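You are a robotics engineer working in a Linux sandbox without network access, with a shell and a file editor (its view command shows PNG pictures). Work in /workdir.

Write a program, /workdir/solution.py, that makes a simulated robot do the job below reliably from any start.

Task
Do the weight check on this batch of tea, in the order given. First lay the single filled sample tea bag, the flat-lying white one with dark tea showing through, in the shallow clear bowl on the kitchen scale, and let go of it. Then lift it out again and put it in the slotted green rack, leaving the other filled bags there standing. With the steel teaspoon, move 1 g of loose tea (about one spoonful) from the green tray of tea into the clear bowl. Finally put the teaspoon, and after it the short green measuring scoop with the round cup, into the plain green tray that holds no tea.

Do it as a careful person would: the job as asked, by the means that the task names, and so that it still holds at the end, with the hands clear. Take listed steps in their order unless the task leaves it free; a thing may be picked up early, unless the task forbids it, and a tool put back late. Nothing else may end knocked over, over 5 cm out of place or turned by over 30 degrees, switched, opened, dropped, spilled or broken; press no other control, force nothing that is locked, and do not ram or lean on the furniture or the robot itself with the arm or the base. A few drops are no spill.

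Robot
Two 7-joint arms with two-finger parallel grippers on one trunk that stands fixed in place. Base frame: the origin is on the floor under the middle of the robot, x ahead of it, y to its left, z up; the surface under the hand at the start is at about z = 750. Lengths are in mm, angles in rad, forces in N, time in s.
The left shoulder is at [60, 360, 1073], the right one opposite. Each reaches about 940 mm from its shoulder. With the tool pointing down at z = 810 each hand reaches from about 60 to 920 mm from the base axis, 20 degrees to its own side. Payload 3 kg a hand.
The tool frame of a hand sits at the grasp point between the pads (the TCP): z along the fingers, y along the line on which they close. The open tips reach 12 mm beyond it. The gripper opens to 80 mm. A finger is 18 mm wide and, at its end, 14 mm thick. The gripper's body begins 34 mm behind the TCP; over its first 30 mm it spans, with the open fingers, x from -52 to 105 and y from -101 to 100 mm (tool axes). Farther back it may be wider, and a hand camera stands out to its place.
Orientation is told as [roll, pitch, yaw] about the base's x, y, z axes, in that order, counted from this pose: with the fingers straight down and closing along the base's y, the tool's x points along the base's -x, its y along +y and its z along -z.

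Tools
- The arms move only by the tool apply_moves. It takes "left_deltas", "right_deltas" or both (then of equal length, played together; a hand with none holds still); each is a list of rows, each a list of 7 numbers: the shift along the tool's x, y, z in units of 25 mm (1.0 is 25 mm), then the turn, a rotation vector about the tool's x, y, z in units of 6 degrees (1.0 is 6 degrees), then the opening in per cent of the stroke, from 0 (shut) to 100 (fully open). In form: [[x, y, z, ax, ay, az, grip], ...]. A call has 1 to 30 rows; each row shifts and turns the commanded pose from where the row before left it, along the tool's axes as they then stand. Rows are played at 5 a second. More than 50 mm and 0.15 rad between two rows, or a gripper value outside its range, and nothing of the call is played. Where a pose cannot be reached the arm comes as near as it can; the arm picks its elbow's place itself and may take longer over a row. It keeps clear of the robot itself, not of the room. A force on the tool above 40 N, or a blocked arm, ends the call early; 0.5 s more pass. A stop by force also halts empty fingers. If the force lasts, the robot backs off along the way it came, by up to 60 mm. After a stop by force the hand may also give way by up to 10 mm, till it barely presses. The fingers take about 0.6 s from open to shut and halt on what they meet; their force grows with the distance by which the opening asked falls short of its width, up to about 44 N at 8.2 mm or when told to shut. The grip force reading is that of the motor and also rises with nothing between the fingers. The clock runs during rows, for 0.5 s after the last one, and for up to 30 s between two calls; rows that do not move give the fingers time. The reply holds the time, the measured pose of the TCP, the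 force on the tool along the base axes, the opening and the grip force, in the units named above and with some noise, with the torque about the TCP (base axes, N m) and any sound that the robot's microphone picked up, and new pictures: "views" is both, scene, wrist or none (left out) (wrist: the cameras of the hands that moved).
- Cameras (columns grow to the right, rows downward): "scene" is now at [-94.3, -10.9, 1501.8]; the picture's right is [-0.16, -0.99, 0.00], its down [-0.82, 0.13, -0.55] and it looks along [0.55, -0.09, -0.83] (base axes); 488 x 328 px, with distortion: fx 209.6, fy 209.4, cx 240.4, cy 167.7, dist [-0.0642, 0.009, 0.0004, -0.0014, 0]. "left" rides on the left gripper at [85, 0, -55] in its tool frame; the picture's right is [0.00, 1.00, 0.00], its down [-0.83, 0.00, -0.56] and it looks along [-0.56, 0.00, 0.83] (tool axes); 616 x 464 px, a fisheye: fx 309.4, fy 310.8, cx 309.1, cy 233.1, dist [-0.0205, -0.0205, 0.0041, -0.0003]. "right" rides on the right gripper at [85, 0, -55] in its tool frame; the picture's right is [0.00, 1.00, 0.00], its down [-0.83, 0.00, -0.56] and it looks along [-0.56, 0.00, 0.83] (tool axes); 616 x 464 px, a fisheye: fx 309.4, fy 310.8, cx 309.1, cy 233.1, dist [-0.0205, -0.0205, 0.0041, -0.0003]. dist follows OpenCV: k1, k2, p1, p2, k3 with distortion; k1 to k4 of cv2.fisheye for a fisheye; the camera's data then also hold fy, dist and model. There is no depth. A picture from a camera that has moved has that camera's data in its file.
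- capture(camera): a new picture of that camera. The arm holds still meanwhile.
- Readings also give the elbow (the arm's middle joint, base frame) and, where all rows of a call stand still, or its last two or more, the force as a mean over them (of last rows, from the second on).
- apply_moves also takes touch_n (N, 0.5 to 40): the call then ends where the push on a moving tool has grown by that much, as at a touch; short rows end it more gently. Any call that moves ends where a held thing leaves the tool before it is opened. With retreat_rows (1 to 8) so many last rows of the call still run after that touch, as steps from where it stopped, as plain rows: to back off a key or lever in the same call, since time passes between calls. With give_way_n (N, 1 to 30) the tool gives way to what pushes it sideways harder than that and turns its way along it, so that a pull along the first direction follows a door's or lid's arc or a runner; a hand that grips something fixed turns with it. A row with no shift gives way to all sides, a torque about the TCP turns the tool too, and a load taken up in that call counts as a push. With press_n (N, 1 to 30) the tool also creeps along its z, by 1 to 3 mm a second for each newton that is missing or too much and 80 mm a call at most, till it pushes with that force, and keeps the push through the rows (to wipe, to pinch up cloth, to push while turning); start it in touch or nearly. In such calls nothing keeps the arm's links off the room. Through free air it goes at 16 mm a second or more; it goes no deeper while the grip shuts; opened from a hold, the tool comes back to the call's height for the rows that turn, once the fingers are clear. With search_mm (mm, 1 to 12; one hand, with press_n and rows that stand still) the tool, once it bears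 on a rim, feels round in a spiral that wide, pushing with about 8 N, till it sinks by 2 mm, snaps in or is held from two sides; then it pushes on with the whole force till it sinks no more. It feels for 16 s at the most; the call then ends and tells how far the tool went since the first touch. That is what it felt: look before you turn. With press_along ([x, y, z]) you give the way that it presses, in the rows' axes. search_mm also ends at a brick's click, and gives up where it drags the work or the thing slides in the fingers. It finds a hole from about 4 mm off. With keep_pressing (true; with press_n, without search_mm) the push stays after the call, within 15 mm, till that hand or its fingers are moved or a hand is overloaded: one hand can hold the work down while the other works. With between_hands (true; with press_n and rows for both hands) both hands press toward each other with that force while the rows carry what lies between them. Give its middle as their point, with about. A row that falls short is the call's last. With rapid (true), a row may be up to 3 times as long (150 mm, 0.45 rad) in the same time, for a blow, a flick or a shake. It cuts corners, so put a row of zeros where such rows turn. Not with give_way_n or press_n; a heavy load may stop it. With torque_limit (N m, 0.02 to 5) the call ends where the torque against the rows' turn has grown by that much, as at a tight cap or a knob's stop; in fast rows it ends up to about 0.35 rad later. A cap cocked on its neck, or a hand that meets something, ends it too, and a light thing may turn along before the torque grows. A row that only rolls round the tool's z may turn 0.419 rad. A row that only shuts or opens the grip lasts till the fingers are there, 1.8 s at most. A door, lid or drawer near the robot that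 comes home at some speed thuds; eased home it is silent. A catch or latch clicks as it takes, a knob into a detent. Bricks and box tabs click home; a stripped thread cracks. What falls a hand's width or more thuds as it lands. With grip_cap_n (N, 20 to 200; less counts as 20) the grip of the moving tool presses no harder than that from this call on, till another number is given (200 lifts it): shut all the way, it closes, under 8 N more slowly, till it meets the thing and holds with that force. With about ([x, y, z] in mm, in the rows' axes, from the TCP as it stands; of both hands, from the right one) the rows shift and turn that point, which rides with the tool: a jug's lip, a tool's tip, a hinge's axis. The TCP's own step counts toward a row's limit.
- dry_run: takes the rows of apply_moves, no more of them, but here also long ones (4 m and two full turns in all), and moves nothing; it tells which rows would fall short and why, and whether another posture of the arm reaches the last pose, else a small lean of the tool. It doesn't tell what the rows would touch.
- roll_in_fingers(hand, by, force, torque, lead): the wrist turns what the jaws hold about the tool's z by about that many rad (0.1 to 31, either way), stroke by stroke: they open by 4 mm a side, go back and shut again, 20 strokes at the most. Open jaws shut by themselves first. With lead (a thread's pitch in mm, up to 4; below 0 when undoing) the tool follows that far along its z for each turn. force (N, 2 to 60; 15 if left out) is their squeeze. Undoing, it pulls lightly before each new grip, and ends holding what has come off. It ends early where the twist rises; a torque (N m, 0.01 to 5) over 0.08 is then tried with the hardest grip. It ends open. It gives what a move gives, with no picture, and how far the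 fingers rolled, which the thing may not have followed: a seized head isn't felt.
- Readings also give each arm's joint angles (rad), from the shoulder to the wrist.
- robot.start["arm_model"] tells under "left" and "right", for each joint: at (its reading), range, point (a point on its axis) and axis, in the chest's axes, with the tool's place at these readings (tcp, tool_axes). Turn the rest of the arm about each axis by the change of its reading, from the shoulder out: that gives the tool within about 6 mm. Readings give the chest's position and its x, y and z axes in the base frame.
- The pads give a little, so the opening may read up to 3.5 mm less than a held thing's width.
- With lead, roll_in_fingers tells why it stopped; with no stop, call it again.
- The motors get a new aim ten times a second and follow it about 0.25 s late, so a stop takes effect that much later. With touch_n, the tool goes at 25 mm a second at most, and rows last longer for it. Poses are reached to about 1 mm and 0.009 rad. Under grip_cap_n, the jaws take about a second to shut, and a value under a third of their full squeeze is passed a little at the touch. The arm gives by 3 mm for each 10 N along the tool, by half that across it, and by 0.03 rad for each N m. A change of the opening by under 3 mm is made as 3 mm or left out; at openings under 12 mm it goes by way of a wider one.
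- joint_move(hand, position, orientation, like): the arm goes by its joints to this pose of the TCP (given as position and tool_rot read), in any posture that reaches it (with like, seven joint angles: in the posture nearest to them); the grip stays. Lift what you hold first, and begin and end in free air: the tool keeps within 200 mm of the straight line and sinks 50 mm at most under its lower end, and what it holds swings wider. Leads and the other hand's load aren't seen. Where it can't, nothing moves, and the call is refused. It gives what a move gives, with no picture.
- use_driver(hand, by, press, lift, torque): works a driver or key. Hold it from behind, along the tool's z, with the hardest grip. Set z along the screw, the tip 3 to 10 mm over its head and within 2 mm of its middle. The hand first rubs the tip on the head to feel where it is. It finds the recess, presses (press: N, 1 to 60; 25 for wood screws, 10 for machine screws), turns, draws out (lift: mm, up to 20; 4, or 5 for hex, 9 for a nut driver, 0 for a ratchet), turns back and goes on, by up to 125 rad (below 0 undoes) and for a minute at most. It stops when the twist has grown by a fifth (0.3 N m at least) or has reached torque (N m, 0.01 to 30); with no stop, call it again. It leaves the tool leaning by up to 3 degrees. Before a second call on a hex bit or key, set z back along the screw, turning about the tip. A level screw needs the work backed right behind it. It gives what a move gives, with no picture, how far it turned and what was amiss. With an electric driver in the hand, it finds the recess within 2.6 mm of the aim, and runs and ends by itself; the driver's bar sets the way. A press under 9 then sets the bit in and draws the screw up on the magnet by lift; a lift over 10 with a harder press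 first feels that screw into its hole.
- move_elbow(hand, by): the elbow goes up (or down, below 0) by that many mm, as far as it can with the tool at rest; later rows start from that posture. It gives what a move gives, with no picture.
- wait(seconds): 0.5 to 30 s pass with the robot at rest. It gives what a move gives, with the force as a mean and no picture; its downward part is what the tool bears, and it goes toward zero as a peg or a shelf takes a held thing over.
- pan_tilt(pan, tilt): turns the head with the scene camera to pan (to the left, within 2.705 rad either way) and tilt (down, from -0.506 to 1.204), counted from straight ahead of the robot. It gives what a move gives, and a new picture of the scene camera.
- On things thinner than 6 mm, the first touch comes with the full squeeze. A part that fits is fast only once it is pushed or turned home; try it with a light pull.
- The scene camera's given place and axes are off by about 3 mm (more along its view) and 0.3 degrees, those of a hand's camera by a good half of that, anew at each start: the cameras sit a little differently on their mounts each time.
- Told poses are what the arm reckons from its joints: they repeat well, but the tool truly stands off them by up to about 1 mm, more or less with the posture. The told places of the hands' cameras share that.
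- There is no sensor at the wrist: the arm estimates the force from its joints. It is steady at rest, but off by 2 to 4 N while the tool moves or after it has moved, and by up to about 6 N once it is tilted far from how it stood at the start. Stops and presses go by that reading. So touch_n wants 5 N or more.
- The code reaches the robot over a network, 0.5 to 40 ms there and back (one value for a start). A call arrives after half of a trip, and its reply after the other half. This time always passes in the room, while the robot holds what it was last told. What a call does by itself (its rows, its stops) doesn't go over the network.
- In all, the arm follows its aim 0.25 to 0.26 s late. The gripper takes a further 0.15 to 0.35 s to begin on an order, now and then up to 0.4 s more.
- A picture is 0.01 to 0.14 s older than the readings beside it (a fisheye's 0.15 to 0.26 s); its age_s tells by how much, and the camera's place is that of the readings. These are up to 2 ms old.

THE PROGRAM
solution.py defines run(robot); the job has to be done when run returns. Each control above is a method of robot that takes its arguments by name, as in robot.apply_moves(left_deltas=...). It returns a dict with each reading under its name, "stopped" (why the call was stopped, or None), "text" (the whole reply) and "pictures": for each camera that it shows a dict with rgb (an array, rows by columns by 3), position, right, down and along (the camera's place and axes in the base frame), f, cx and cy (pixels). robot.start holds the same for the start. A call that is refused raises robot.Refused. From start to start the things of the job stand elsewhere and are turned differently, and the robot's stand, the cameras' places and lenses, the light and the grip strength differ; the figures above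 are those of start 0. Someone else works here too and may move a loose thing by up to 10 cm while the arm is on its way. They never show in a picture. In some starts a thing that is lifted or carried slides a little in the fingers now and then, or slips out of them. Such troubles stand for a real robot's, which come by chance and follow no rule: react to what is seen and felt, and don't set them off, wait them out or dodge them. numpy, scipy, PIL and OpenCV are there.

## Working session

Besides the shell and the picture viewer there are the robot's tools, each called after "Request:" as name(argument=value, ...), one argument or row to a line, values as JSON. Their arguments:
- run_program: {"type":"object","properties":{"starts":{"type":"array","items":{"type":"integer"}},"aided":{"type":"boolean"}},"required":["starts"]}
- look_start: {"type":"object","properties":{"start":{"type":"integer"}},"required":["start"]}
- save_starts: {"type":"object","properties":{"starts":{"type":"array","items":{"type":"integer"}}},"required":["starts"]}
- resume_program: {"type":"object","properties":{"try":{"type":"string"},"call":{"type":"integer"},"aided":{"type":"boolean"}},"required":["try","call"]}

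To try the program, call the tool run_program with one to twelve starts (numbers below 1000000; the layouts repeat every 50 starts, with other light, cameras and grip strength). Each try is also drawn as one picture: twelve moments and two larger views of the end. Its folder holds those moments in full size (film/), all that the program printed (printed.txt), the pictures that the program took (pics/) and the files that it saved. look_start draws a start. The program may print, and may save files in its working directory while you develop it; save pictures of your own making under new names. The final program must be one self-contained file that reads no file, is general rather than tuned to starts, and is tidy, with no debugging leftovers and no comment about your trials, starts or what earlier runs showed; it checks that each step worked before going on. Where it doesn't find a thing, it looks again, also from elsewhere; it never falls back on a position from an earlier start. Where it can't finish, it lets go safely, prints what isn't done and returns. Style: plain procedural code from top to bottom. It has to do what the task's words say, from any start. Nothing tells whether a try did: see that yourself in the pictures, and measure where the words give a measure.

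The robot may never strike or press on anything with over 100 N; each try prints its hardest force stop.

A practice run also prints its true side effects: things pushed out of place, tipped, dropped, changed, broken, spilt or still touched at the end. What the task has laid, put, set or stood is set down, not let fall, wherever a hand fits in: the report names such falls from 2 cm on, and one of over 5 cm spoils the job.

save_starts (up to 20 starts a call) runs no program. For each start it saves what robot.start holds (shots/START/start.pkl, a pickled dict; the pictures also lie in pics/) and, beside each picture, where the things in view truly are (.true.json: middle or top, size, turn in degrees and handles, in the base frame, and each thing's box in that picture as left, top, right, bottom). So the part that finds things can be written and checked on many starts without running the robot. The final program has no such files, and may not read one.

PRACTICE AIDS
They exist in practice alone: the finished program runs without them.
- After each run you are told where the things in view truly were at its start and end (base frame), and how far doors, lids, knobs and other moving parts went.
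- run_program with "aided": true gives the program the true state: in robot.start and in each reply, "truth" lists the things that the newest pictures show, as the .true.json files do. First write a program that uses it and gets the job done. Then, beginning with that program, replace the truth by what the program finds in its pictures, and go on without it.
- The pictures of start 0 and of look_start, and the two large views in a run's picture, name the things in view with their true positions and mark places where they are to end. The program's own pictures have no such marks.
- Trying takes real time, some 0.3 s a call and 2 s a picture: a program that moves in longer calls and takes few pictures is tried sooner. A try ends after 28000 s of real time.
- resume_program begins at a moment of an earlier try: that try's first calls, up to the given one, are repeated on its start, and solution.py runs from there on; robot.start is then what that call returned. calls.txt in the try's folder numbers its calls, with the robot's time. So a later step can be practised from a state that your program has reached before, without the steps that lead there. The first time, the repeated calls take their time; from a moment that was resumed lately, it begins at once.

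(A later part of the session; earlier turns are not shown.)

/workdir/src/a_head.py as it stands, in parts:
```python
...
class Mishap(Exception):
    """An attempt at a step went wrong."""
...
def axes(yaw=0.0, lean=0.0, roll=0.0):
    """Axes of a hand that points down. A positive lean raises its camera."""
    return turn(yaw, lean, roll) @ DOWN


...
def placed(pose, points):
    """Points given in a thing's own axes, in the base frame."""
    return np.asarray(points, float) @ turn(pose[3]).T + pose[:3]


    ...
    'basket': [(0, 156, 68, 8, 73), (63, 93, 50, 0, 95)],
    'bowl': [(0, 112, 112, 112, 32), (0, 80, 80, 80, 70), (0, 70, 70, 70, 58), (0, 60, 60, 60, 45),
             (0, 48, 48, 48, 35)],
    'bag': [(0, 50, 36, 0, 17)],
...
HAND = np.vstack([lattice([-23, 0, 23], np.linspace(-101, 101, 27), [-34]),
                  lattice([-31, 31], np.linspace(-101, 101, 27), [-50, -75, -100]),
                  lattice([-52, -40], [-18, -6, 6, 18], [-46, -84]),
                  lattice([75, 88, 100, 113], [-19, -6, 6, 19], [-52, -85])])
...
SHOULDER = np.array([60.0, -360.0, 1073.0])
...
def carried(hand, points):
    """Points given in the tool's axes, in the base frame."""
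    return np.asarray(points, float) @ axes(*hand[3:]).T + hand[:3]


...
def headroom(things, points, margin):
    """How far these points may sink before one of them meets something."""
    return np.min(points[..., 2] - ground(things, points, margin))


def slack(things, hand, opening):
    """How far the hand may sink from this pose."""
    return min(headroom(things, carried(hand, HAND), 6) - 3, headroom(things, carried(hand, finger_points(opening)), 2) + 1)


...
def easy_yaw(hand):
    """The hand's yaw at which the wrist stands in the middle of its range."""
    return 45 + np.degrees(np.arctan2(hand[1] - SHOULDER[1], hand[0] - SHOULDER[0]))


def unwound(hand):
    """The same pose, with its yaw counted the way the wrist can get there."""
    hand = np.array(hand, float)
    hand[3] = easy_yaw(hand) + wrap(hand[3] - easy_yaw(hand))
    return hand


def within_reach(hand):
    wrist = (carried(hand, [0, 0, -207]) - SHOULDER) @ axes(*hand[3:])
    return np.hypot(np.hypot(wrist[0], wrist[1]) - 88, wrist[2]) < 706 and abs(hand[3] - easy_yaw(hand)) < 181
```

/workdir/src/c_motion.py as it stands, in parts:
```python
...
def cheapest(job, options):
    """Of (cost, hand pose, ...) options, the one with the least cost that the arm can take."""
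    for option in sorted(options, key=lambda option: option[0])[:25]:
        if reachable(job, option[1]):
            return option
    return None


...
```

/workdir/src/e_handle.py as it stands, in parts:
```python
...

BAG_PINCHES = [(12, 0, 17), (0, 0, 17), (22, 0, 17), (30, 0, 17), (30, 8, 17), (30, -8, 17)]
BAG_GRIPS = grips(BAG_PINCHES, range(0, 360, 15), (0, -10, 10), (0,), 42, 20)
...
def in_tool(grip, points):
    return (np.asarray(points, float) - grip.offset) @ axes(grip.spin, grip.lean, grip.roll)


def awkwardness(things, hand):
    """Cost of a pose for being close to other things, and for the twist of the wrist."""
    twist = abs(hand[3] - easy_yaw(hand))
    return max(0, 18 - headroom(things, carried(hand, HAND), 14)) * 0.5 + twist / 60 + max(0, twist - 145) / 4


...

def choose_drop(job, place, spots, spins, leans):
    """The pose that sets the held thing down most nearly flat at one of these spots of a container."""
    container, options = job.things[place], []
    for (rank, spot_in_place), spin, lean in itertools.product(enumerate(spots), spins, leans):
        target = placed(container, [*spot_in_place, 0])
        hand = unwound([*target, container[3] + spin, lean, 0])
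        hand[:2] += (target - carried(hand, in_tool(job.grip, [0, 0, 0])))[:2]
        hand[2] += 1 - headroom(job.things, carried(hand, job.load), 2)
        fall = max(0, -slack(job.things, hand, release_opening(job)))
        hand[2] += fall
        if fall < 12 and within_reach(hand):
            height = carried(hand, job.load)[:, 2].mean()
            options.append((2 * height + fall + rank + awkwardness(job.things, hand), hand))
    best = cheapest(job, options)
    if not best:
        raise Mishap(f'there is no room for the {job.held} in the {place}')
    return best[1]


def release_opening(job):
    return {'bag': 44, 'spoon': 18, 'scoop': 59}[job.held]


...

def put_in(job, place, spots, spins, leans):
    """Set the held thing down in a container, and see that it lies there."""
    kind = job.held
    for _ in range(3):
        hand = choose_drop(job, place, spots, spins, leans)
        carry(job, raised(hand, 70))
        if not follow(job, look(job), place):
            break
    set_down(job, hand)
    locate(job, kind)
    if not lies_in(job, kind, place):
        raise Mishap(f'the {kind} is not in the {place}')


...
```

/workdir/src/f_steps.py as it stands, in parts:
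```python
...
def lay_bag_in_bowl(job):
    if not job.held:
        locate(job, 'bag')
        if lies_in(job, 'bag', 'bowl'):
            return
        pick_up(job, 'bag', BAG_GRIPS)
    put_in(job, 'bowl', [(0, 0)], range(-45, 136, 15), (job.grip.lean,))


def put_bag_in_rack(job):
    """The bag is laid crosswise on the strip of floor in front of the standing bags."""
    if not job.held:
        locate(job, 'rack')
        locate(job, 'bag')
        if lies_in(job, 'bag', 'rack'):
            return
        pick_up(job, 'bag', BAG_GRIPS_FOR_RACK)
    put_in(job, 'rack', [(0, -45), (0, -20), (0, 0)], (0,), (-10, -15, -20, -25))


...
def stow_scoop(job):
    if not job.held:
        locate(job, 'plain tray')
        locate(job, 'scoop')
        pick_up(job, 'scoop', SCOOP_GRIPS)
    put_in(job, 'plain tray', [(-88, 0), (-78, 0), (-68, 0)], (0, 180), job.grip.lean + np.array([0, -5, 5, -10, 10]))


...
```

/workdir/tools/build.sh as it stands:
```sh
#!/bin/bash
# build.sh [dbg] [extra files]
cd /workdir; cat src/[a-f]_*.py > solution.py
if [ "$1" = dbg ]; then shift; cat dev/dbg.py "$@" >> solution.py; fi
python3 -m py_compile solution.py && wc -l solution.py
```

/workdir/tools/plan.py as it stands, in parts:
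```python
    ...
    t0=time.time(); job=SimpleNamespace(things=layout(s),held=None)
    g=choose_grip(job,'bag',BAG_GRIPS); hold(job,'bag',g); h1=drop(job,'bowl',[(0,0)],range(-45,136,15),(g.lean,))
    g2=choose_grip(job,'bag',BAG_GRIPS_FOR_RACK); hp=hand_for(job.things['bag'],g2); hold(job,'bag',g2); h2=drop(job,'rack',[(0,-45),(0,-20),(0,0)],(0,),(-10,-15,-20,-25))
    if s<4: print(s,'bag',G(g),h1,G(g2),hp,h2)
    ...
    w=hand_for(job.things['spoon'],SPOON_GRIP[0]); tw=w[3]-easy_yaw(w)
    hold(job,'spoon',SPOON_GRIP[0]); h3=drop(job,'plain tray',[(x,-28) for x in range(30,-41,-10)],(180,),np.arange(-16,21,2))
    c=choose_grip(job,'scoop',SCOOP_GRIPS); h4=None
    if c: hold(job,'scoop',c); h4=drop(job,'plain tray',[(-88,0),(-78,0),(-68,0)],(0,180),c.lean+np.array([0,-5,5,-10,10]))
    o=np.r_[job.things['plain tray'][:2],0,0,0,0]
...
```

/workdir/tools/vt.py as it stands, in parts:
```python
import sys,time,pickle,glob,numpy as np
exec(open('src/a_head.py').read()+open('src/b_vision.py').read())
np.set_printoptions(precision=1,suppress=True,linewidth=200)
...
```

```bash
cd /workdir && python3 - <<'EOF'
s=open('src/a_head.py').read()
s=s.replace("""(0, 70, 70, 70, 58), (0, 60, 60, 60, 45),
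             (0, 48, 48, 48, 35)],""","""(0, 70, 70, 70, 54), (0, 61, 61, 61, 43),
             (0, 52, 52, 52, 35)],""")
open('src/a_head.py','w').write(s)
s=open('src/e_handle.py').read()
s=s.replace("{'bag': 44, 'spoon'","{'bag': 32, 'spoon'")
open('src/e_handle.py','w').write(s)
EOF
python3 tools/plan.py
```

```text
0 bag [30.  0.] s210 l-10 r0 [ 664. -238.  806.  -30.  -10.    0.] [12.  0.] s90 l-15 r0 [ 673. -254.  802.  210.  -15.    0.] [588. 258. 797.   0. -15.   0.]
   !! there is no room for the scoop in the plain tray
0 spoon True twist 9 None [  1. -28. 789. 183.   4.   0.] scoop [0. 0.] s180 l0 r0 None 1s
   !! there is no room for the bag in the rack
1 bag [30.  0.] s210 l-10 r0 [ 714. -238.  806.  -30.  -10.    0.] [12.  0.] s90 l-15 r0 [ 723. -254.  802.  210.  -15.    0.] None
   !! there is no room for the scoop in the plain tray
1 spoon True twist 76 None [-48. -31. 789. 183.   4.   0.] scoop [0. 0.] s45 l0 r0 None 1s
2 bag [30.  0.] s210 l-10 r0 [ 714. -288.  806.  -30.  -10.    0.] [12.  0.] s90 l-15 r0 [ 723. -304.  802.  210.  -15.    0.] [638. 208. 797.   0. -15.   0.]
   !! there is no room for the scoop in the plain tray
2 spoon True twist -89 None [-19. -29. 789. 183.   4.   0.] scoop [0. 0.] s-30 l0 r0 None 1s
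3 bag [30.  0.] s210 l-10 r0 [ 614. -288.  806.  -30.  -10.    0.] [12.  0.] s90 l-15 r0 [ 623. -304.  802.  210.  -15.    0.] [538. 208. 797.   0. -15.   0.]
   !! there is no room for the scoop in the plain tray
3 spoon True twist -160 None [ 21. -27. 789. 183.   4.   0.] scoop [0. 0.] s45 l20 r0 None 1s
   !! there is no room for the scoop in the plain tray
4 spoon True twist 108 None [ 21. -27. 789. 183.   4.   0.] scoop [0. 0.] s-30 l0 r0 None 1s
   !! there is no room for the scoop in the plain tray
5 spoon False twist -124 [11.  0.] s0 l0 r-10 [  1. -28. 789. 183.   4.   0.] scoop [0. 0.] s135 l-20 r0 None 1s
   !! there is no room for the scoop in the plain tray
6 spoon True twist -160 None [ 21. -27. 789. 183.   4.   0.] scoop [0. 0.] s165 l0 r0 None 1s
7 spoon False twist -170 [11.  0.] s0 l0 r-15 [ 21. -27. 789. 183.   4.   0.] scoop [0. 0.] s30 l0 r-15 [-88. -12. 787.   3.   0.   0.] 1s
   !! there is no room for the scoop in the plain tray
8 spoon False twist -145 [11.  0.] s0 l0 r-15 [ 21. -27. 789. 183.   4.   0.] scoop [0. 0.] s210 l10 r0 None 1s
   !! there is no room for the scoop in the plain tray
9 spoon True twist -1 None [ 21. -27. 789. 183.   4.   0.] scoop [0. 0.] s135 l0 r0 None 1s
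   !! there is no room for the scoop in the plain tray
10 spoon True twist 10 None [ 21. -27. 789. 183.   4.   0.] scoop [0. 0.] s-45 l10 r0 None 1s
   !! there is no room for the scoop in the plain tray
11 spoon True twist 47 None [ 21. -27. 789. 183.   4.   0.] scoop [0. 0.] s225 l10 r0 None 1s
   !! there is no room for the scoop in the plain tray
12 spoon False twist 32 [11.  0.] s180 l0 r-15 [-19. -29. 789. 183.   4.   0.] scoop [0. 0.] s225 l-20 r10 None 1s
   !! there is no room for the scoop in the plain tray
13 spoon True twist 26 None [-19. -29. 789. 183.   4.   0.] scoop [0. 0.] s45 l10 r0 None 1s
   !! there is no room for the scoop in the plain tray
14 spoon False twist -122 [11.  0.] s180 l0 r0 [ 21. -27. 789. 183.   4.   0.] scoop [0. 0.] s210 l0 r0 None 1s
   !! there is no room for the scoop in the plain tray
15 spoon True twist 176 None [ 21. -27. 789. 183.   4.   0.] scoop [0. 0.] s45 l0 r0 None 1s
   !! there is no room for the scoop in the plain tray
16 spoon True twist -67 None [ 21. -27. 789. 183.   4.   0.] scoop [0. 0.] s45 l0 r0 None 1s
   !! there is no room for the scoop in the plain tray
17 spoon True twist -161 None [  1. -28. 789. 183.   4.   0.] scoop [0. 0.] s45 l0 r0 None 1s
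   !! there is no room for the scoop in the plain tray
18 spoon False twist 16 [11.  0.] s180 l0 r0 [ 21. -27. 789. 183.   4.   0.] scoop [0. 0.] s45 l-20 r0 None 1s
   !! there is no room for the scoop in the plain tray
19 spoon True twist 116 None [  1. -28. 789. 183.   4.   0.] scoop [0. 0.] s-45 l0 r0 None 1s
```

```bash
cd /workdir && python3 - <<'EOF'
s=open('src/a_head.py').read()
a=s.index('def within_reach')
s=s[:a]+'''def stretch(hand):
    """Distance from the shoulder to the wrist; the arm is straight at about 720."""
    wrist = (carried(hand, [0, 0, -207]) - SHOULDER) @ axes(*hand[3:])
    return np.hypot(np.hypot(wrist[0], wrist[1]) - 88, wrist[2])


def within_reach(hand):
    return stretch(hand) < 712
'''
s=s.replace("carried(hand, HAND), 6) - 3","carried(hand, HAND), 5) - 3")
open('src/a_head.py','w').write(s)
s=open('src/e_handle.py').read()
s=s.replace('''    """Cost of a pose for being close to other things, and for the twist of the wrist."""
    twist = abs(hand[3] - easy_yaw(hand))
    return max(0, 18 - headroom(things, carried(hand, HAND), 14)) * 0.5 + twist / 60 + max(0, twist - 145) / 4
''','''    """Cost of a pose for being close to other things, and for the stretch of the arm and the twist of its wrist."""
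    closeness = min(max(0, 18 - headroom(things, carried(hand, HAND), 14)), 30)
    twist = abs(hand[3] - easy_yaw(hand))
    return closeness / 2 + max(0, stretch(hand) - 695) / 2 + twist / 60 + max(0, twist - 140) / 3
''')
a=s.index('def choose_drop'); b=s.index('def release_opening')
s=s[:a]+'''def choose_drop(job, place, spots, spins, leans, rolls):
    """The pose that sets the held thing down most nearly flat at one of these spots of a container."""
    container, middle, options = job.things[place], in_tool(job.grip, [0, 0, 0]), []
    for (rank, spot_in_place), spin, lean, roll in itertools.product(enumerate(spots), spins, leans, rolls):
        target = placed(container, [*spot_in_place, 0])
        hand = unwound([*target, container[3] + spin, lean, roll])
        hand[:2] += (target - carried(hand, middle))[:2]
        hand[2] += 1 - headroom(job.things, carried(hand, job.load), 2)
        fall = max(0, -slack(job.things, hand, release_opening(job)))
        hand[2] += fall
        if fall < 12 and within_reach(hand):
            options.append((3 * carried(hand, middle)[2] + rank + abs(roll) / 3 + awkwardness(job.things, hand), hand))
    best = cheapest(job, options)
    if not best:
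        raise Mishap(f'there is no room for the {job.held} in the {place}')
    return best[1]


'''+s[b:]
s=s.replace("def put_in(job, place, spots, spins, leans):","def put_in(job, place, spots, spins, leans, rolls=(0,)):").replace("choose_drop(job, place, spots, spins, leans)\n","choose_drop(job, place, spots, spins, leans, rolls)\n")
s=s.replace("BAG_PINCHES = [(12, 0, 17)","BAG_PINCHES = [(10, 0, 17)")
open('src/e_handle.py','w').write(s)
s=open('src/f_steps.py').read()
s=s.replace("[(0, -45), (0, -20), (0, 0)], (0,), (-10, -15, -20, -25))","[(0, -45), (0, -57), (0, -20)], (0,), (-10, -14, -18), (0, 5, 10))")
s=s.replace("[(-88, 0), (-78, 0), (-68, 0)], (0, 180), job","[(-86, 0), (-76, 0), (-66, 0)], [*range(-45, 46, 15), *range(135, 226, 15)],\n           job")
open('src/f_steps.py','w').write(s)
s=open('tools/plan.py').read()
s=s.replace("(g.lean,))","(g.lean,),(0,))").replace("[(0,-45),(0,-20),(0,0)],(0,),(-10,-15,-20,-25))","[(0, -45), (0, -57), (0, -20)], (0,), (-10, -14, -18), (0, 5, 10,-5,-10))").replace("np.arange(-16,21,2))","np.arange(-16,21,2),(0,))").replace("[(-88,0),(-78,0),(-68,0)],(0,180),c.lean+np.array([0,-5,5,-10,10]))","[(-86, 0), (-76, 0), (-66, 0)], [*range(-45, 46, 15), *range(135, 226, 15)],c.lean+np.array([0,-5,5,-10,10]),(0,))").replace("hp,h2)","hp,h2,stretch(h2))")
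open('tools/plan.py','w').write(s)
EOF
python3 tools/plan.py
```

```text
0 bag [30.  0.] s210 l-10 r0 [ 664. -238.  806.  -30.  -10.    0.] [10.  0.] s-90 l0 r0 [ 674. -255.  802.   30.    0.    0.] [585. 266. 799.   0. -10.   5.] 699.3468321379869
0 spoon True twist 9 None [ -9. -29. 788. 183.   6.   0.] scoop [0. 0.] s180 l0 r0 [-76.  -4. 781.  48.   0.   0.] 1s
1 bag [30.  0.] s210 l-10 r0 [ 714. -238.  806.  -30.  -10.    0.] [10.  0.] s-90 l0 r0 [ 724. -255.  802.   30.    0.    0.] [634. 265. 801.   0. -14.  10.] 711.2414101409619
1 spoon True twist 76 None [-49. -31. 788. 183.   6.   0.] scoop [0. 0.] s45 l0 r0 [-86.  -5. 781.  33.   0.   0.] 1s
2 bag [30.  0.] s210 l-10 r0 [ 714. -288.  806.  -30.  -10.    0.] [10.  0.] s-90 l0 r0 [ 724. -305.  802.   30.    0.    0.] [635. 216. 799.   0. -10.   5.] 695.1056777759995
2 spoon True twist -89 None [-29. -30. 788. 183.   6.   0.] scoop [0. 0.] s-30 l0 r0 [-86.  -5. 781.  33.   0.   0.] 1s
3 bag [30.  0.] s210 l-10 r0 [ 614. -288.  806.  -30.  -10.    0.] [10.  0.] s-90 l0 r0 [ 624. -305.  802.   30.    0.    0.] [535. 230. 798.   0. -10.   0.] 652.864384572925
3 spoon True twist -160 None [ 21. -27. 788. 183.   6.   0.] scoop [0. 0.] s45 l20 r0 [-79.  -7. 784.  48.  10.   0.] 1s
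4 spoon True twist 108 None [ 21. -27. 788. 183.   6.   0.] scoop [0. 0.] s-30 l0 r0 [-86.  -5. 781.  33.   0.   0.] 1s
5 spoon False twist -124 [11.  0.] s0 l0 r-10 [  1. -28. 788. 183.   6.   0.] scoop [0. 0.] s135 l-20 r0 [-82.  -2. 784.  33. -10.   0.] 1s
6 spoon True twist -160 None [ 21. -27. 788. 183.   6.   0.] scoop [0. 0.] s165 l0 r0 [-76.  -4. 781.  48.   0.   0.] 1s
7 spoon False twist -170 [11.  0.] s0 l0 r-15 [ 21. -27. 788. 183.   6.   0.] scoop [0. 0.] s30 l0 r-15 [-81.  -9. 784.  48.   0.   0.] 1s
8 spoon False twist -145 [11.  0.] s0 l0 r-15 [ 21. -27. 788. 183.   6.   0.] scoop [0. 0.] s210 l10 r0 [-84.  -3. 782. 213.   5.   0.] 1s
9 spoon True twist -1 None [ 21. -27. 788. 183.   6.   0.] scoop [0. 0.] s135 l0 r0 [-86.  -5. 781.  33.   0.   0.] 1s
10 spoon True twist 10 None [ 21. -27. 788. 183.   6.   0.] scoop [0. 0.] s-45 l10 r0 [-77.  -6. 782.  48.   5.   0.] 1s
11 spoon True twist 47 None [ 21. -27. 788. 183.   6.   0.] scoop [0. 0.] s225 l10 r0 [-84.  -3. 782. 213.   5.   0.] 1s
12 spoon False twist 32 [11.  0.] s180 l0 r-10 [-29. -30. 788. 183.   6.   0.] scoop [0. 0.] s225 l-20 r10 [-66.   3. 784.  48. -10.   0.] 1s
13 spoon True twist 26 None [-29. -30. 788. 183.   6.   0.] scoop [0. 0.] s45 l10 r0 [-77.  -6. 782.  48.   5.   0.] 1s
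14 spoon False twist -122 [11.  0.] s180 l0 r0 [ 21. -27. 788. 183.   6.   0.] scoop [0. 0.] s210 l0 r0 [-86.  -5. 781. 213.   0.   0.] 1s
15 spoon True twist 176 None [ 21. -27. 788. 183.   6.   0.] scoop [0. 0.] s45 l0 r0 [-86.  -5. 781.  33.   0.   0.] 1s
16 spoon True twist -67 None [ 21. -27. 788. 183.   6.   0.] scoop [0. 0.] s45 l0 r0 [-86.  -5. 781.  33.   0.   0.] 1s
17 spoon True twist -161 None [ -9. -29. 788. 183.   6.   0.] scoop [0. 0.] s45 l0 r0 [-86.  -5. 781.  33.   0.   0.] 1s
18 spoon False twist 16 [11.  0.] s180 l0 r0 [ 21. -27. 788. 183.   6.   0.] scoop [0. 0.] s45 l-20 r0 [-82.  -2. 784.  33. -10.   0.] 1s
19 spoon True twist 116 None [  1. -28. 788. 183.   6.   0.] scoop [0. 0.] s-45 l0 r0 [-86.  -5. 781.  33.   0.   0.] 1s
```

```bash
cd /workdir && python3 - <<'EOF'
s=open('src/f_steps.py').read()
s=s.replace("range(-45, 136, 15), (job.grip.lean,))","job.grip.spin + np.arange(-90, -14, 15), (job.grip.lean,))")
open('src/f_steps.py','w').write(s)
EOF
tools/build.sh dbg
```

```text
985 solution.py
```

Request:
run_program(
  starts=[0,1,7,15],
  aided=true,
)

```text
start 0: the program ran to its end; ended at 550 s after 397 calls; force stops 0; side effects: none; picture: runs/012_start0/film.png
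truly, at the start (base frame, mm): sample tea bag middle [540.0, 117.0, 757.0], turned -90.0 degrees; weighing bowl middle [679.0, -264.0, 801.0], turned -90.0 degrees; slotted rack middle [751.0, 315.0, 781.0], turned -90.0 degrees; teaspoon middle [469.0, -115.0, 757.0], turned -93.0 degrees; tea tray middle [752.0, -80.0, 780.0], turned -88.0 degrees; bright green tray middle [741.0, 86.0, 780.0], turned -87.0 degrees; measuring scoop middle [485.0, -246.0, 763.0], turned 167.0 degrees; tare button middle [589.0, -251.0, 772.0], slid to -0.0 (shut 0.0, open 2.0); power button middle [595.0, -231.0, 772.0], slid to -0.0 (shut 0.0, open 2.0); kitchen scale middle [656.0, -258.0, 766.0], turned -105.0 degrees; empty tea bag middle [716.0, -415.0, 797.0]; filled tea bag middle [653.0, 223.0, 825.0], turned -89.0 degrees; pink basket middle [697.0, -412.0, 786.0], turned -91.0 degrees; bag bundle middle [745.0, -414.0, 798.0], turned -91.0 degrees; empty tea bag middle [626.0, -402.0, 756.0]; empty tea bag middle [627.0, -406.0, 758.0]
truly, at the end (base frame, mm): sample tea bag middle [587.0, 263.0, 781.0]; weighing bowl middle [679.0, -264.0, 801.0], turned -90.0 degrees; slotted rack middle [751.0, 316.0, 781.0], turned -90.0 degrees; teaspoon middle [739.0, 59.0, 761.0], turned 3.0 degrees; tea tray middle [752.0, -80.0, 780.0], turned -89.0 degrees; bright green tray middle [741.0, 86.0, 780.0], turned -87.0 degrees; measuring scoop middle [659.0, 74.0, 767.0], turned -147.0 degrees; tare button middle [589.0, -251.0, 772.0], slid to -0.0 (shut 0.0, open 2.0); power button middle [595.0, -231.0, 772.0], slid to -0.0 (shut 0.0, open 2.0); kitchen scale middle [656.0, -258.0, 766.0], turned -105.0 degrees; empty tea bag middle [626.0, -402.0, 756.0]; empty tea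 bag middle [627.0, -406.0, 758.0]; empty tea bag middle [637.0, -416.0, 757.0]; pink basket middle [697.0, -412.0, 786.0], turned -91.0 degrees; empty tea bag middle [716.0, -415.0, 797.0]; bag bundle middle [745.0, -414.0, 798.0], turned -91.0 degrees
truly, parts that move: tare button slides from 0 (shut) to 2 (open) mm: -0 at the start, -0 to -0 on the way, -0 at the end; power button slides from 0 (shut) to 2 (open) mm: -0 at the start, -0 to -0 on the way, -0 at the end
dose_tea: stopped in row 3 (right hand): the held thing left the tool; the commanded pose is now the measured one
tea in the bowl: about 0.93 g
stow_scoop: the scoop cannot be found
stow_scoop: the scoop cannot be found
stow_scoop: the scoop cannot be found
stow_scoop: the scoop cannot be found
stow_scoop: the scoop cannot be found
stow_scoop: the scoop cannot be found
not done: put the scoop in the plain tray

start 1: the program ran to its end; ended at 603 s after 423 calls; force stops 0; side effects: none; picture: runs/012_start1/film.png
truly, at the start (base frame, mm): sample tea bag middle [590.0, 117.0, 757.0], turned -90.0 degrees; weighing bowl middle [729.0, -264.0, 801.0], turned -90.0 degrees; slotted rack middle [801.0, 315.0, 781.0], turned -90.0 degrees; teaspoon middle [552.0, -93.0, 757.0], turned -29.0 degrees; tea tray middle [802.0, -80.0, 780.0], turned -89.0 degrees; bright green tray middle [791.0, 86.0, 780.0], turned -87.0 degrees; measuring scoop middle [542.0, -210.0, 763.0], turned -22.0 degrees; filled tea bag middle [703.0, 223.0, 825.0], turned -89.0 degrees; filled tea bag middle [723.0, 223.0, 825.0], turned -90.0 degrees; tare button middle [639.0, -251.0, 772.0], slid to -0.0 (shut 0.0, open 2.0); filled tea bag middle [740.0, 223.0, 824.0], turned -89.0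 degrees; power button middle [645.0, -231.0, 772.0], slid to -0.0 (shut 0.0, open 2.0); filled tea bag middle [757.0, 222.0, 826.0], turned -90.0 degrees; filled tea bag middle [710.0, 299.0, 825.0], turned -89.0 degrees; empty tea bag middle [677.0, -407.0, 758.0]; empty tea bag middle [676.0, -402.0, 756.0]
truly, at the end (base frame, mm): sample tea bag middle [631.0, 262.0, 781.0]; weighing bowl middle [729.0, -264.0, 801.0], turned -90.0 degrees; slotted rack middle [801.0, 315.0, 781.0], turned -90.0 degrees; teaspoon middle [752.0, 58.0, 761.0], turned 2.0 degrees; tea tray middle [802.0, -80.0, 780.0], turned -89.0 degrees; bright green tray middle [791.0, 86.0, 780.0], turned -87.0 degrees; measuring scoop middle [718.0, 80.0, 767.0], turned -13.0 degrees; tare button middle [639.0, -251.0, 772.0], slid to -0.0 (shut 0.0, open 2.0); power button middle [645.0, -231.0, 772.0], slid to -0.0 (shut 0.0, open 2.0); empty tea bag middle [676.0, -402.0, 756.0]; empty tea bag middle [677.0, -407.0, 758.0]; kitchen scale middle [706.0, -258.0, 766.0], turned -105.0 degrees; empty tea bag middle [687.0, -416.0, 757.0]; pink basket middle [747.0, -413.0, 786.0], turned -91.0 degrees; empty tea bag middle [766.0, -416.0, 797.0]; bag bundle middle [795.0, -414.0, 798.0], turned -91.0 degrees
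truly, parts that move: tare button slides from 0 (shut) to 2 (open) mm: -0 at the start, -0 to -0 on the way, -0 at the end; power button slides from 0 (shut) to 2 (open) mm: -0 at the start, -0 to -0 on the way, -0 at the end
tea in the bowl: about 1.12 g
stow_scoop: the scoop cannot be found
stow_scoop: the scoop cannot be found
stow_scoop: the scoop cannot be found
stow_scoop: the scoop cannot be found
stow_scoop: the scoop cannot be found
stow_scoop: the scoop cannot be found
not done: put the scoop in the plain tray

start 7: the program ran to its end; ended at 789 s after 554 calls; force stops 1, the hardest at 40 N; side effects: none; picture: runs/012_start7/film.png
truly, at the start (base frame, mm): sample tea bag middle [490.0, 67.0, 757.0], turned -90.0 degrees; weighing bowl middle [629.0, -314.0, 801.0], turned -90.0 degrees; slotted rack middle [701.0, 265.0, 781.0], turned -90.0 degrees; teaspoon middle [504.0, -53.0, 757.0], turned 88.0 degrees; tea tray middle [702.0, -130.0, 780.0], turned -88.0 degrees; bright green tray middle [691.0, 36.0, 780.0], turned -87.0 degrees; measuring scoop middle [451.0, -335.0, 763.0], turned 69.0 degrees; filled tea bag middle [640.0, 173.0, 824.0], turned -89.0 degrees; filled tea bag middle [657.0, 172.0, 826.0], turned -90.0 degrees; filled tea bag middle [623.0, 174.0, 825.0], turned -90.0 degrees; filled tea bag middle [678.0, 173.0, 825.0], turned -91.0 degrees; filled tea bag middle [603.0, 173.0, 825.0], turned -89.0 degrees; filled tea bag middle [695.0, 173.0, 825.0], turned -90.0 degrees; filled tea bag middle [647.0, 249.0, 824.0], turned -89.0 degrees; filled tea bag middle [627.0, 249.0, 826.0], turned -91.0 degrees; filled tea bag middle [717.0, 174.0, 824.0], turned -91.0 degrees
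truly, at the end (base frame, mm): sample tea bag middle [541.0, 224.0, 781.0]; weighing bowl middle [629.0, -314.0, 801.0], turned -90.0 degrees; slotted rack middle [701.0, 266.0, 781.0], turned -90.0 degrees; teaspoon middle [722.0, 10.0, 761.0], turned 2.0 degrees; tea tray middle [702.0, -130.0, 780.0], turned -88.0 degrees; bright green tray middle [691.0, 36.0, 780.0], turned -87.0 degrees; measuring scoop middle [617.0, 37.0, 767.0], turned 18.0 degrees; tare button middle [539.0, -301.0, 772.0], slid to -0.0 (shut 0.0, open 2.0); power button middle [545.0, -281.0, 772.0], slid to -0.0 (shut 0.0, open 2.0); kitchen scale middle [606.0, -308.0, 766.0], turned -105.0 degrees; empty tea bag middle [576.0, -452.0, 756.0]; empty tea bag middle [577.0, -456.0, 758.0]; empty tea bag middle [587.0, -466.0, 757.0]; empty tea bag middle [666.0, -465.0, 797.0]; pink basket middle [647.0, -462.0, 786.0], turned -91.0 degrees; bag bundle middle [695.0, -464.0, 798.0], turned -91.0 degrees
truly, parts that move: tare button slides from 0 (shut) to 2 (open) mm: -0 at the start, -0 to -0 on the way, -0 at the end; power button slides from 0 (shut) to 2 (open) mm: -0 at the start, -0 to -0 on the way, -0 at the end
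tea in the bowl: about 1.49 g
stow_scoop: the scoop cannot be found
stow_scoop: the scoop cannot be found
stow_scoop: the scoop cannot be found
stow_scoop: the scoop cannot be found
stow_scoop: the scoop cannot be found
stow_scoop: the scoop cannot be found
not done: put the scoop in the plain tray

start 15: the program ran to its end; ended at 160 s after 89 calls; force stops 0; side effects: none; picture: runs/012_start15/film.png
truly, at the start (base frame, mm): sample tea bag middle [540.0, 17.0, 757.0], turned -90.0 degrees; weighing bowl middle [679.0, -364.0, 801.0], turned -90.0 degrees; slotted rack middle [751.0, 215.0, 781.0], turned -90.0 degrees; teaspoon middle [486.0, -220.0, 757.0], turned 58.0 degrees; tea tray middle [752.0, -180.0, 780.0], turned -88.0 degrees; bright green tray middle [741.0, -14.0, 780.0], turned -87.0 degrees; measuring scoop middle [478.0, -410.0, 763.0], turned -48.0 degrees; tare button middle [589.0, -351.0, 772.0], slid to -0.0 (shut 0.0, open 2.0); power button middle [595.0, -331.0, 772.0], slid to -0.0 (shut 0.0, open 2.0); kitchen scale middle [656.0, -358.0, 766.0], turned -105.0 degrees; empty tea bag middle [716.0, -515.0, 797.0]; empty tea bag middle [627.0, -506.0, 758.0]; empty tea bag middle [626.0, -502.0, 756.0]; empty tea bag middle [617.0, -508.0, 754.0]; pink basket middle [697.0, -512.0, 786.0], turned -91.0 degrees; empty tea bag middle [626.0, -513.0, 755.0]
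truly, at the end (base frame, mm): sample tea bag middle [678.0, -366.0, 794.0]; weighing bowl middle [679.0, -364.0, 801.0], turned -90.0 degrees; slotted rack middle [751.0, 215.0, 781.0], turned -90.0 degrees; teaspoon middle [486.0, -220.0, 757.0], turned 58.0 degrees; tea tray middle [752.0, -180.0, 780.0], turned -88.0 degrees; bright green tray middle [741.0, -14.0, 780.0], turned -87.0 degrees; measuring scoop middle [478.0, -410.0, 763.0], turned -48.0 degrees; power button middle [595.0, -331.0, 772.0], slid to -0.0 (shut 0.0, open 2.0); tare button middle [589.0, -351.0, 772.0], slid to -0.0 (shut 0.0, open 2.0); kitchen scale middle [656.0, -358.0, 766.0], turned -105.0 degrees; empty tea bag middle [627.0, -506.0, 758.0]; empty tea bag middle [637.0, -516.0, 757.0]; pink basket middle [697.0, -512.0, 786.0], turned -91.0 degrees; empty tea bag middle [716.0, -515.0, 797.0]; bag bundle middle [745.0, -514.0, 798.0], turned -91.0 degrees; filled tea bag middle [667.0, 274.0, 826.0], turned -89.0 degrees
truly, parts that move: tare button slides from 0 (shut) to 2 (open) mm: -0 at the start, -0 to -0 on the way, -0 at the end; power button slides from 0 (shut) to 2 (open) mm: -0 at the start, -0 to -0 on the way, -0 at the end
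put_bag_in_rack: there is no room to take the bag
put_bag_in_rack: there is no room to take the bag
put_bag_in_rack: there is no room to take the bag
put_bag_in_rack: there is no room to take the bag
put_bag_in_rack: there is no room to take the bag
put_bag_in_rack: there is no room to take the bag
not done: put the sample bag in the rack; spoon 1 g of tea into the bowl; put the teaspoon in the plain tray; put the scoop in the plain tray
```

```bash
cd /workdir && ls && wc -l src/*.py && cat src/a_head.py
```

```text
__pycache__
dev
pics
runs
shots
solution.py
src
start0
tools
view
  208 src/a_head.py
   85 src/b_vision.py
   85 src/c_motion.py
  111 src/d_find.py
  168 src/e_handle.py
  257 src/f_steps.py
  914 total
"""Weight check of a batch of tea, done with the right arm and its hand camera.

Lengths are in mm and angles in degrees. The pose of a thing is [x, y, z of what it stands on, yaw].
The pose of a hand is [x, y, z of its TCP, yaw, lean, roll].
"""
import itertools
from types import SimpleNamespace

import cv2
import numpy as np
from scipy.optimize import minimize
from scipy.spatial.transform import Rotation

TABLE = 750.0
DOWN = np.diag([-1.0, 1.0, -1.0])
UP = np.array([0.0, 0.0, 1.0])


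class Mishap(Exception):
    """An attempt at a step went wrong."""


# ---------------------------------------------------------------- geometry

def turn(yaw=0.0, pitch=0.0, roll=0.0):
    return Rotation.from_euler('ZYX', [yaw, pitch, roll], degrees=True).as_matrix()


def axes(yaw=0.0, lean=0.0, roll=0.0):
    """Axes of a hand that points down. A positive lean raises its camera."""
    return turn(yaw, lean, roll) @ DOWN


def wrap(angle, period=360.0):
    return (angle + period / 2) % period - period / 2


def ramp(value, low, high):
    return np.clip((value - low) / (high - low), 0.0, 1.0)


def placed(pose, points):
    """Points given in a thing's own axes, in the base frame."""
    return np.asarray(points, float) @ turn(pose[3]).T + pose[:3]


def lattice(xs, ys, zs):
    return np.stack(np.meshgrid(xs, ys, zs, indexing='ij'), axis=-1).reshape(-1, 3).astype(float)


def oblong(length, width, z):
    return np.array([[length, -width, 2 * z], [length, width, 2 * z], [-length, width, 2 * z],
                     [-length, -width, 2 * z], [length, -width, 2 * z]]) / 2


def arc(radius, z, first=0.0, last=360.0):
    angles = np.radians(np.linspace(first, last, 37))
    return np.column_stack([radius * np.cos(angles), radius * np.sin(angles), np.full(37, z)])


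def mirrored(half):
    """Closed outline from its left half, which is listed from the front end to the back end."""
    half = np.array(half, float)
    return np.vstack([half, half[::-1] * [1, -1, 1], half[:1]])


def trace(outline, spacing):
    """Evenly spaced points on a counter-clockwise outline, and its outward normals there."""
    along = np.concatenate([[0], np.cumsum(np.linalg.norm(np.diff(outline, axis=0), axis=1))])
    marks = np.linspace(0, along[-1], int(along[-1] / spacing) + 1)
    ends = np.column_stack([np.interp(marks, along, outline[:, k]) for k in range(3)])
    normals = np.cross(np.diff(ends, axis=0), UP)
    return (ends[1:] + ends[:-1]) / 2, normals / np.linalg.norm(normals, axis=1, keepdims=True)


def edge(colour, outline, spacing, inside, outside, weight=1.0):
    """Part of a shape: the colour is there just inside the outline, and is not there just outside it."""
    points, normals = trace(outline, spacing)
    inner = np.vstack([points - depth * normals for depth in inside])
    outer = np.vstack([points + depth * normals for depth in outside])
    weights = np.concatenate([np.full(len(inner), 0.5 / len(inner)), np.full(len(outer), -0.5 / len(outer))])
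    return colour, np.vstack([inner, outer]), weight * weights


def fill(colour, points, weight):
    """Part of a shape: the colour is there at all these points."""
    return colour, points, np.full(len(points), weight / len(points))


# ---------------------------------------------------------------- what the things look like

SPOON_OUTLINE = mirrored([[69.5, 1.5, 6], [68, 4.2, 6], [64, 7.8, 7], [58, 11, 8], [51, 13.4, 9], [44, 14.3, 10],
                          [37, 13.2, 11], [31, 10.3, 12], [27, 6.5, 12.5], [24, 2.7, 13], [10, 2.1, 12.5],
                          [-15, 3, 8], [-45, 4, 3], [-66, 4.2, 2], [-70, 2.5, 2]])
SCOOP_OUTLINE = np.vstack([[[49, -4.5, 25], [49, 4.5, 25]], arc(25.2, 25, 17, 343), [[49, -4.5, 25]]])
RACK_FRONT = np.array([[40, 151, 41], [-75, 151, 43], [-85, 125, 45], [-85, -125, 45], [-75, -151, 43], [40, -151, 41]])
TRAY = [edge('greenish', oblong(289, 155, 60), 6, (2, 6), (2, 5), 0.5),
        fill('green', trace(oblong(262, 128, 57), 8)[0], 0.25)]
STAIN = lattice([15, 25, 35], [-20, -10, 0, 10, 20], [12])
TRAY_INSIDE = lattice(np.arange(-100, 101, 10), np.arange(-36, 37, 12), [30])

# For each kind of thing: its parts, and the angle after which it looks the same again.
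SHAPES = {
    'tea tray': (TRAY + [fill('dark', TRAY_INSIDE, 0.25)], 180),
    'plain tray': (TRAY + [fill('greenish', TRAY_INSIDE, 0.25)], 180),
    'rack': ([edge('pale', RACK_FRONT, 4, (2, 6, 10), (2, 6, 10))], 360),
    'basket': ([edge('pink', oblong(312, 136, 73), 6, (2, 5), (2, 6))], 180),
    'bowl': ([edge('white', arc(79.5, 70), 4, (2, 6, 12), (2, 6), 0.8),
              fill('white', lattice(np.arange(-45, 46, 15), np.arange(-45, 46, 15), [45]), 0.2)], 1),
    'bag': ([edge('grey', oblong(100, 72, 6), 4, (3, 8, 16), (3, 8), 0.95),
             fill('dim', STAIN, 0.05), fill('dim', STAIN * [-1, 1, 1], -0.05)], 360),
    'bag in bowl': ([edge('dim', oblong(42, 64, 14) + [25, 0, 0], 4, (4, 9, 15), (5, 10))], 360),
    'spoon': ([edge('steel', SPOON_OUTLINE, 2, (1.2, 2.2), (1.5, 4, 7), 0.85),
               fill('steel', lattice(np.arange(34, 61, 4), [-6, -2, 2, 6], [8]), 0.15)], 360),
    'scoop': ([edge('green', SCOOP_OUTLINE, 2, (1.5, 4), (1.5, 4, 8), 0.8),
               fill('green', lattice(np.arange(28, 47, 3), [-2, 2], [25]), 0.2)], 360),
}


# ---------------------------------------------------------------- how much room the things and the hand take

# Rounded boxes (middle x, half length, half width, corner radius, height). A box that is lower than the
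# one before it is a hollow in that one.
TRAY_BOXES = [(0, 145, 78, 8, 60), (0, 131, 64, 8, 42), (0, 125, 58, 8, 22)]
BOXES = {
    'tea tray': TRAY_BOXES[:2],
    'plain tray': TRAY_BOXES + [(0, 119, 52, 8, 3)],
    'rack': [(162, 247, 151, 10, 47), (-66, 18, 120, 0, 64), (157, 205, 117, 0, 26), (232, 177, 130, 0, 126)],
    'basket': [(0, 156, 68, 8, 73), (63, 93, 50, 0, 95)],
    'bowl': [(0, 112, 112, 112, 32), (0, 80, 80, 80, 70), (0, 70, 70, 70, 54), (0, 61, 61, 61, 43),
             (0, 52, 52, 52, 35)],
    'bag': [(0, 50, 36, 0, 17)],
    'spoon': [(-22, 48, 5, 0, 12), (47, 23, 15, 12, 13)],
    'scoop': [(36, 13, 7, 0, 24), (0, 26, 26, 26, 25)],
}
HAND = np.vstack([lattice([-23, 0, 23], np.linspace(-101, 101, 27), [-34]),
                  lattice([-31, 31], np.linspace(-101, 101, 27), [-50, -75, -100]),
                  lattice([-52, -40], [-18, -6, 6, 18], [-46, -84]),
                  lattice([75, 88, 100, 113], [-19, -6, 6, 19], [-52, -85])])
CAMERA = np.array([85.0, 0.0, -55.0])
SHOULDER = np.array([60.0, -360.0, 1073.0])


def ground(things, points, margin=0.0):
    """Height of the table, or of what stands on it, under these points; things count as wider by the margin."""
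    top = np.full(points.shape[:-1], TABLE)
    for kind, pose in things.items():
        local = (points - pose[:3]) @ turn(pose[3])
        relief, before = np.full(top.shape, -np.inf), 0
        for middle, length, width, radius, height in BOXES[kind]:
            x, y = np.abs(local[..., 0] - middle) - length + radius, np.abs(local[..., 1]) - width + radius
            outside = np.hypot(np.maximum(x, 0), np.maximum(y, 0)) + np.minimum(np.maximum(x, y), 0) - radius
            relief[outside < (margin if height > before else -margin)] = height
            before = height
        top = np.maximum(top, pose[2] + relief)
    return top


def without(things, *kinds):
    return {kind: pose for kind, pose in things.items() if kind not in kinds}


def carried(hand, points):
    """Points given in the tool's axes, in the base frame."""
    return np.asarray(points, float) @ axes(*hand[3:]).T + hand[:3]


def finger_points(opening):
    tips = lattice([-9, 0, 9], opening / 2 + np.array([0, 7, 14]), [12, -10])
    knuckles = lattice([-10, 10], [opening / 2 + 26], [-22])
    one = np.vstack([tips, knuckles])
    return np.vstack([one, one * [1, -1, 1]])


def headroom(things, points, margin):
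    """How far these points may sink before one of them meets something."""
    return np.min(points[..., 2] - ground(things, points, margin))


def slack(things, hand, opening):
    """How far the hand may sink from this pose."""
    return min(headroom(things, carried(hand, HAND), 5) - 3, headroom(things, carried(hand, finger_points(opening)), 2) + 1)


def fits(things, hand, opening):
    return within_reach(hand) and slack(things, hand, opening) >= 0


def easy_yaw(hand):
    """The hand's yaw at which the wrist stands in the middle of its range."""
    return 45 + np.degrees(np.arctan2(hand[1] - SHOULDER[1], hand[0] - SHOULDER[0]))


def unwound(hand):
    """The same pose, with its yaw counted the way the wrist can get there."""
    hand = np.array(hand, float)
    hand[3] = easy_yaw(hand) + wrap(hand[3] - easy_yaw(hand))
    return hand


def stretch(hand):
    """Distance from the shoulder to the wrist; the arm is straight at about 720."""
    wrist = (carried(hand, [0, 0, -207]) - SHOULDER) @ axes(*hand[3:])
    return np.hypot(np.hypot(wrist[0], wrist[1]) - 88, wrist[2])


def within_reach(hand):
    return stretch(hand) < 712
```

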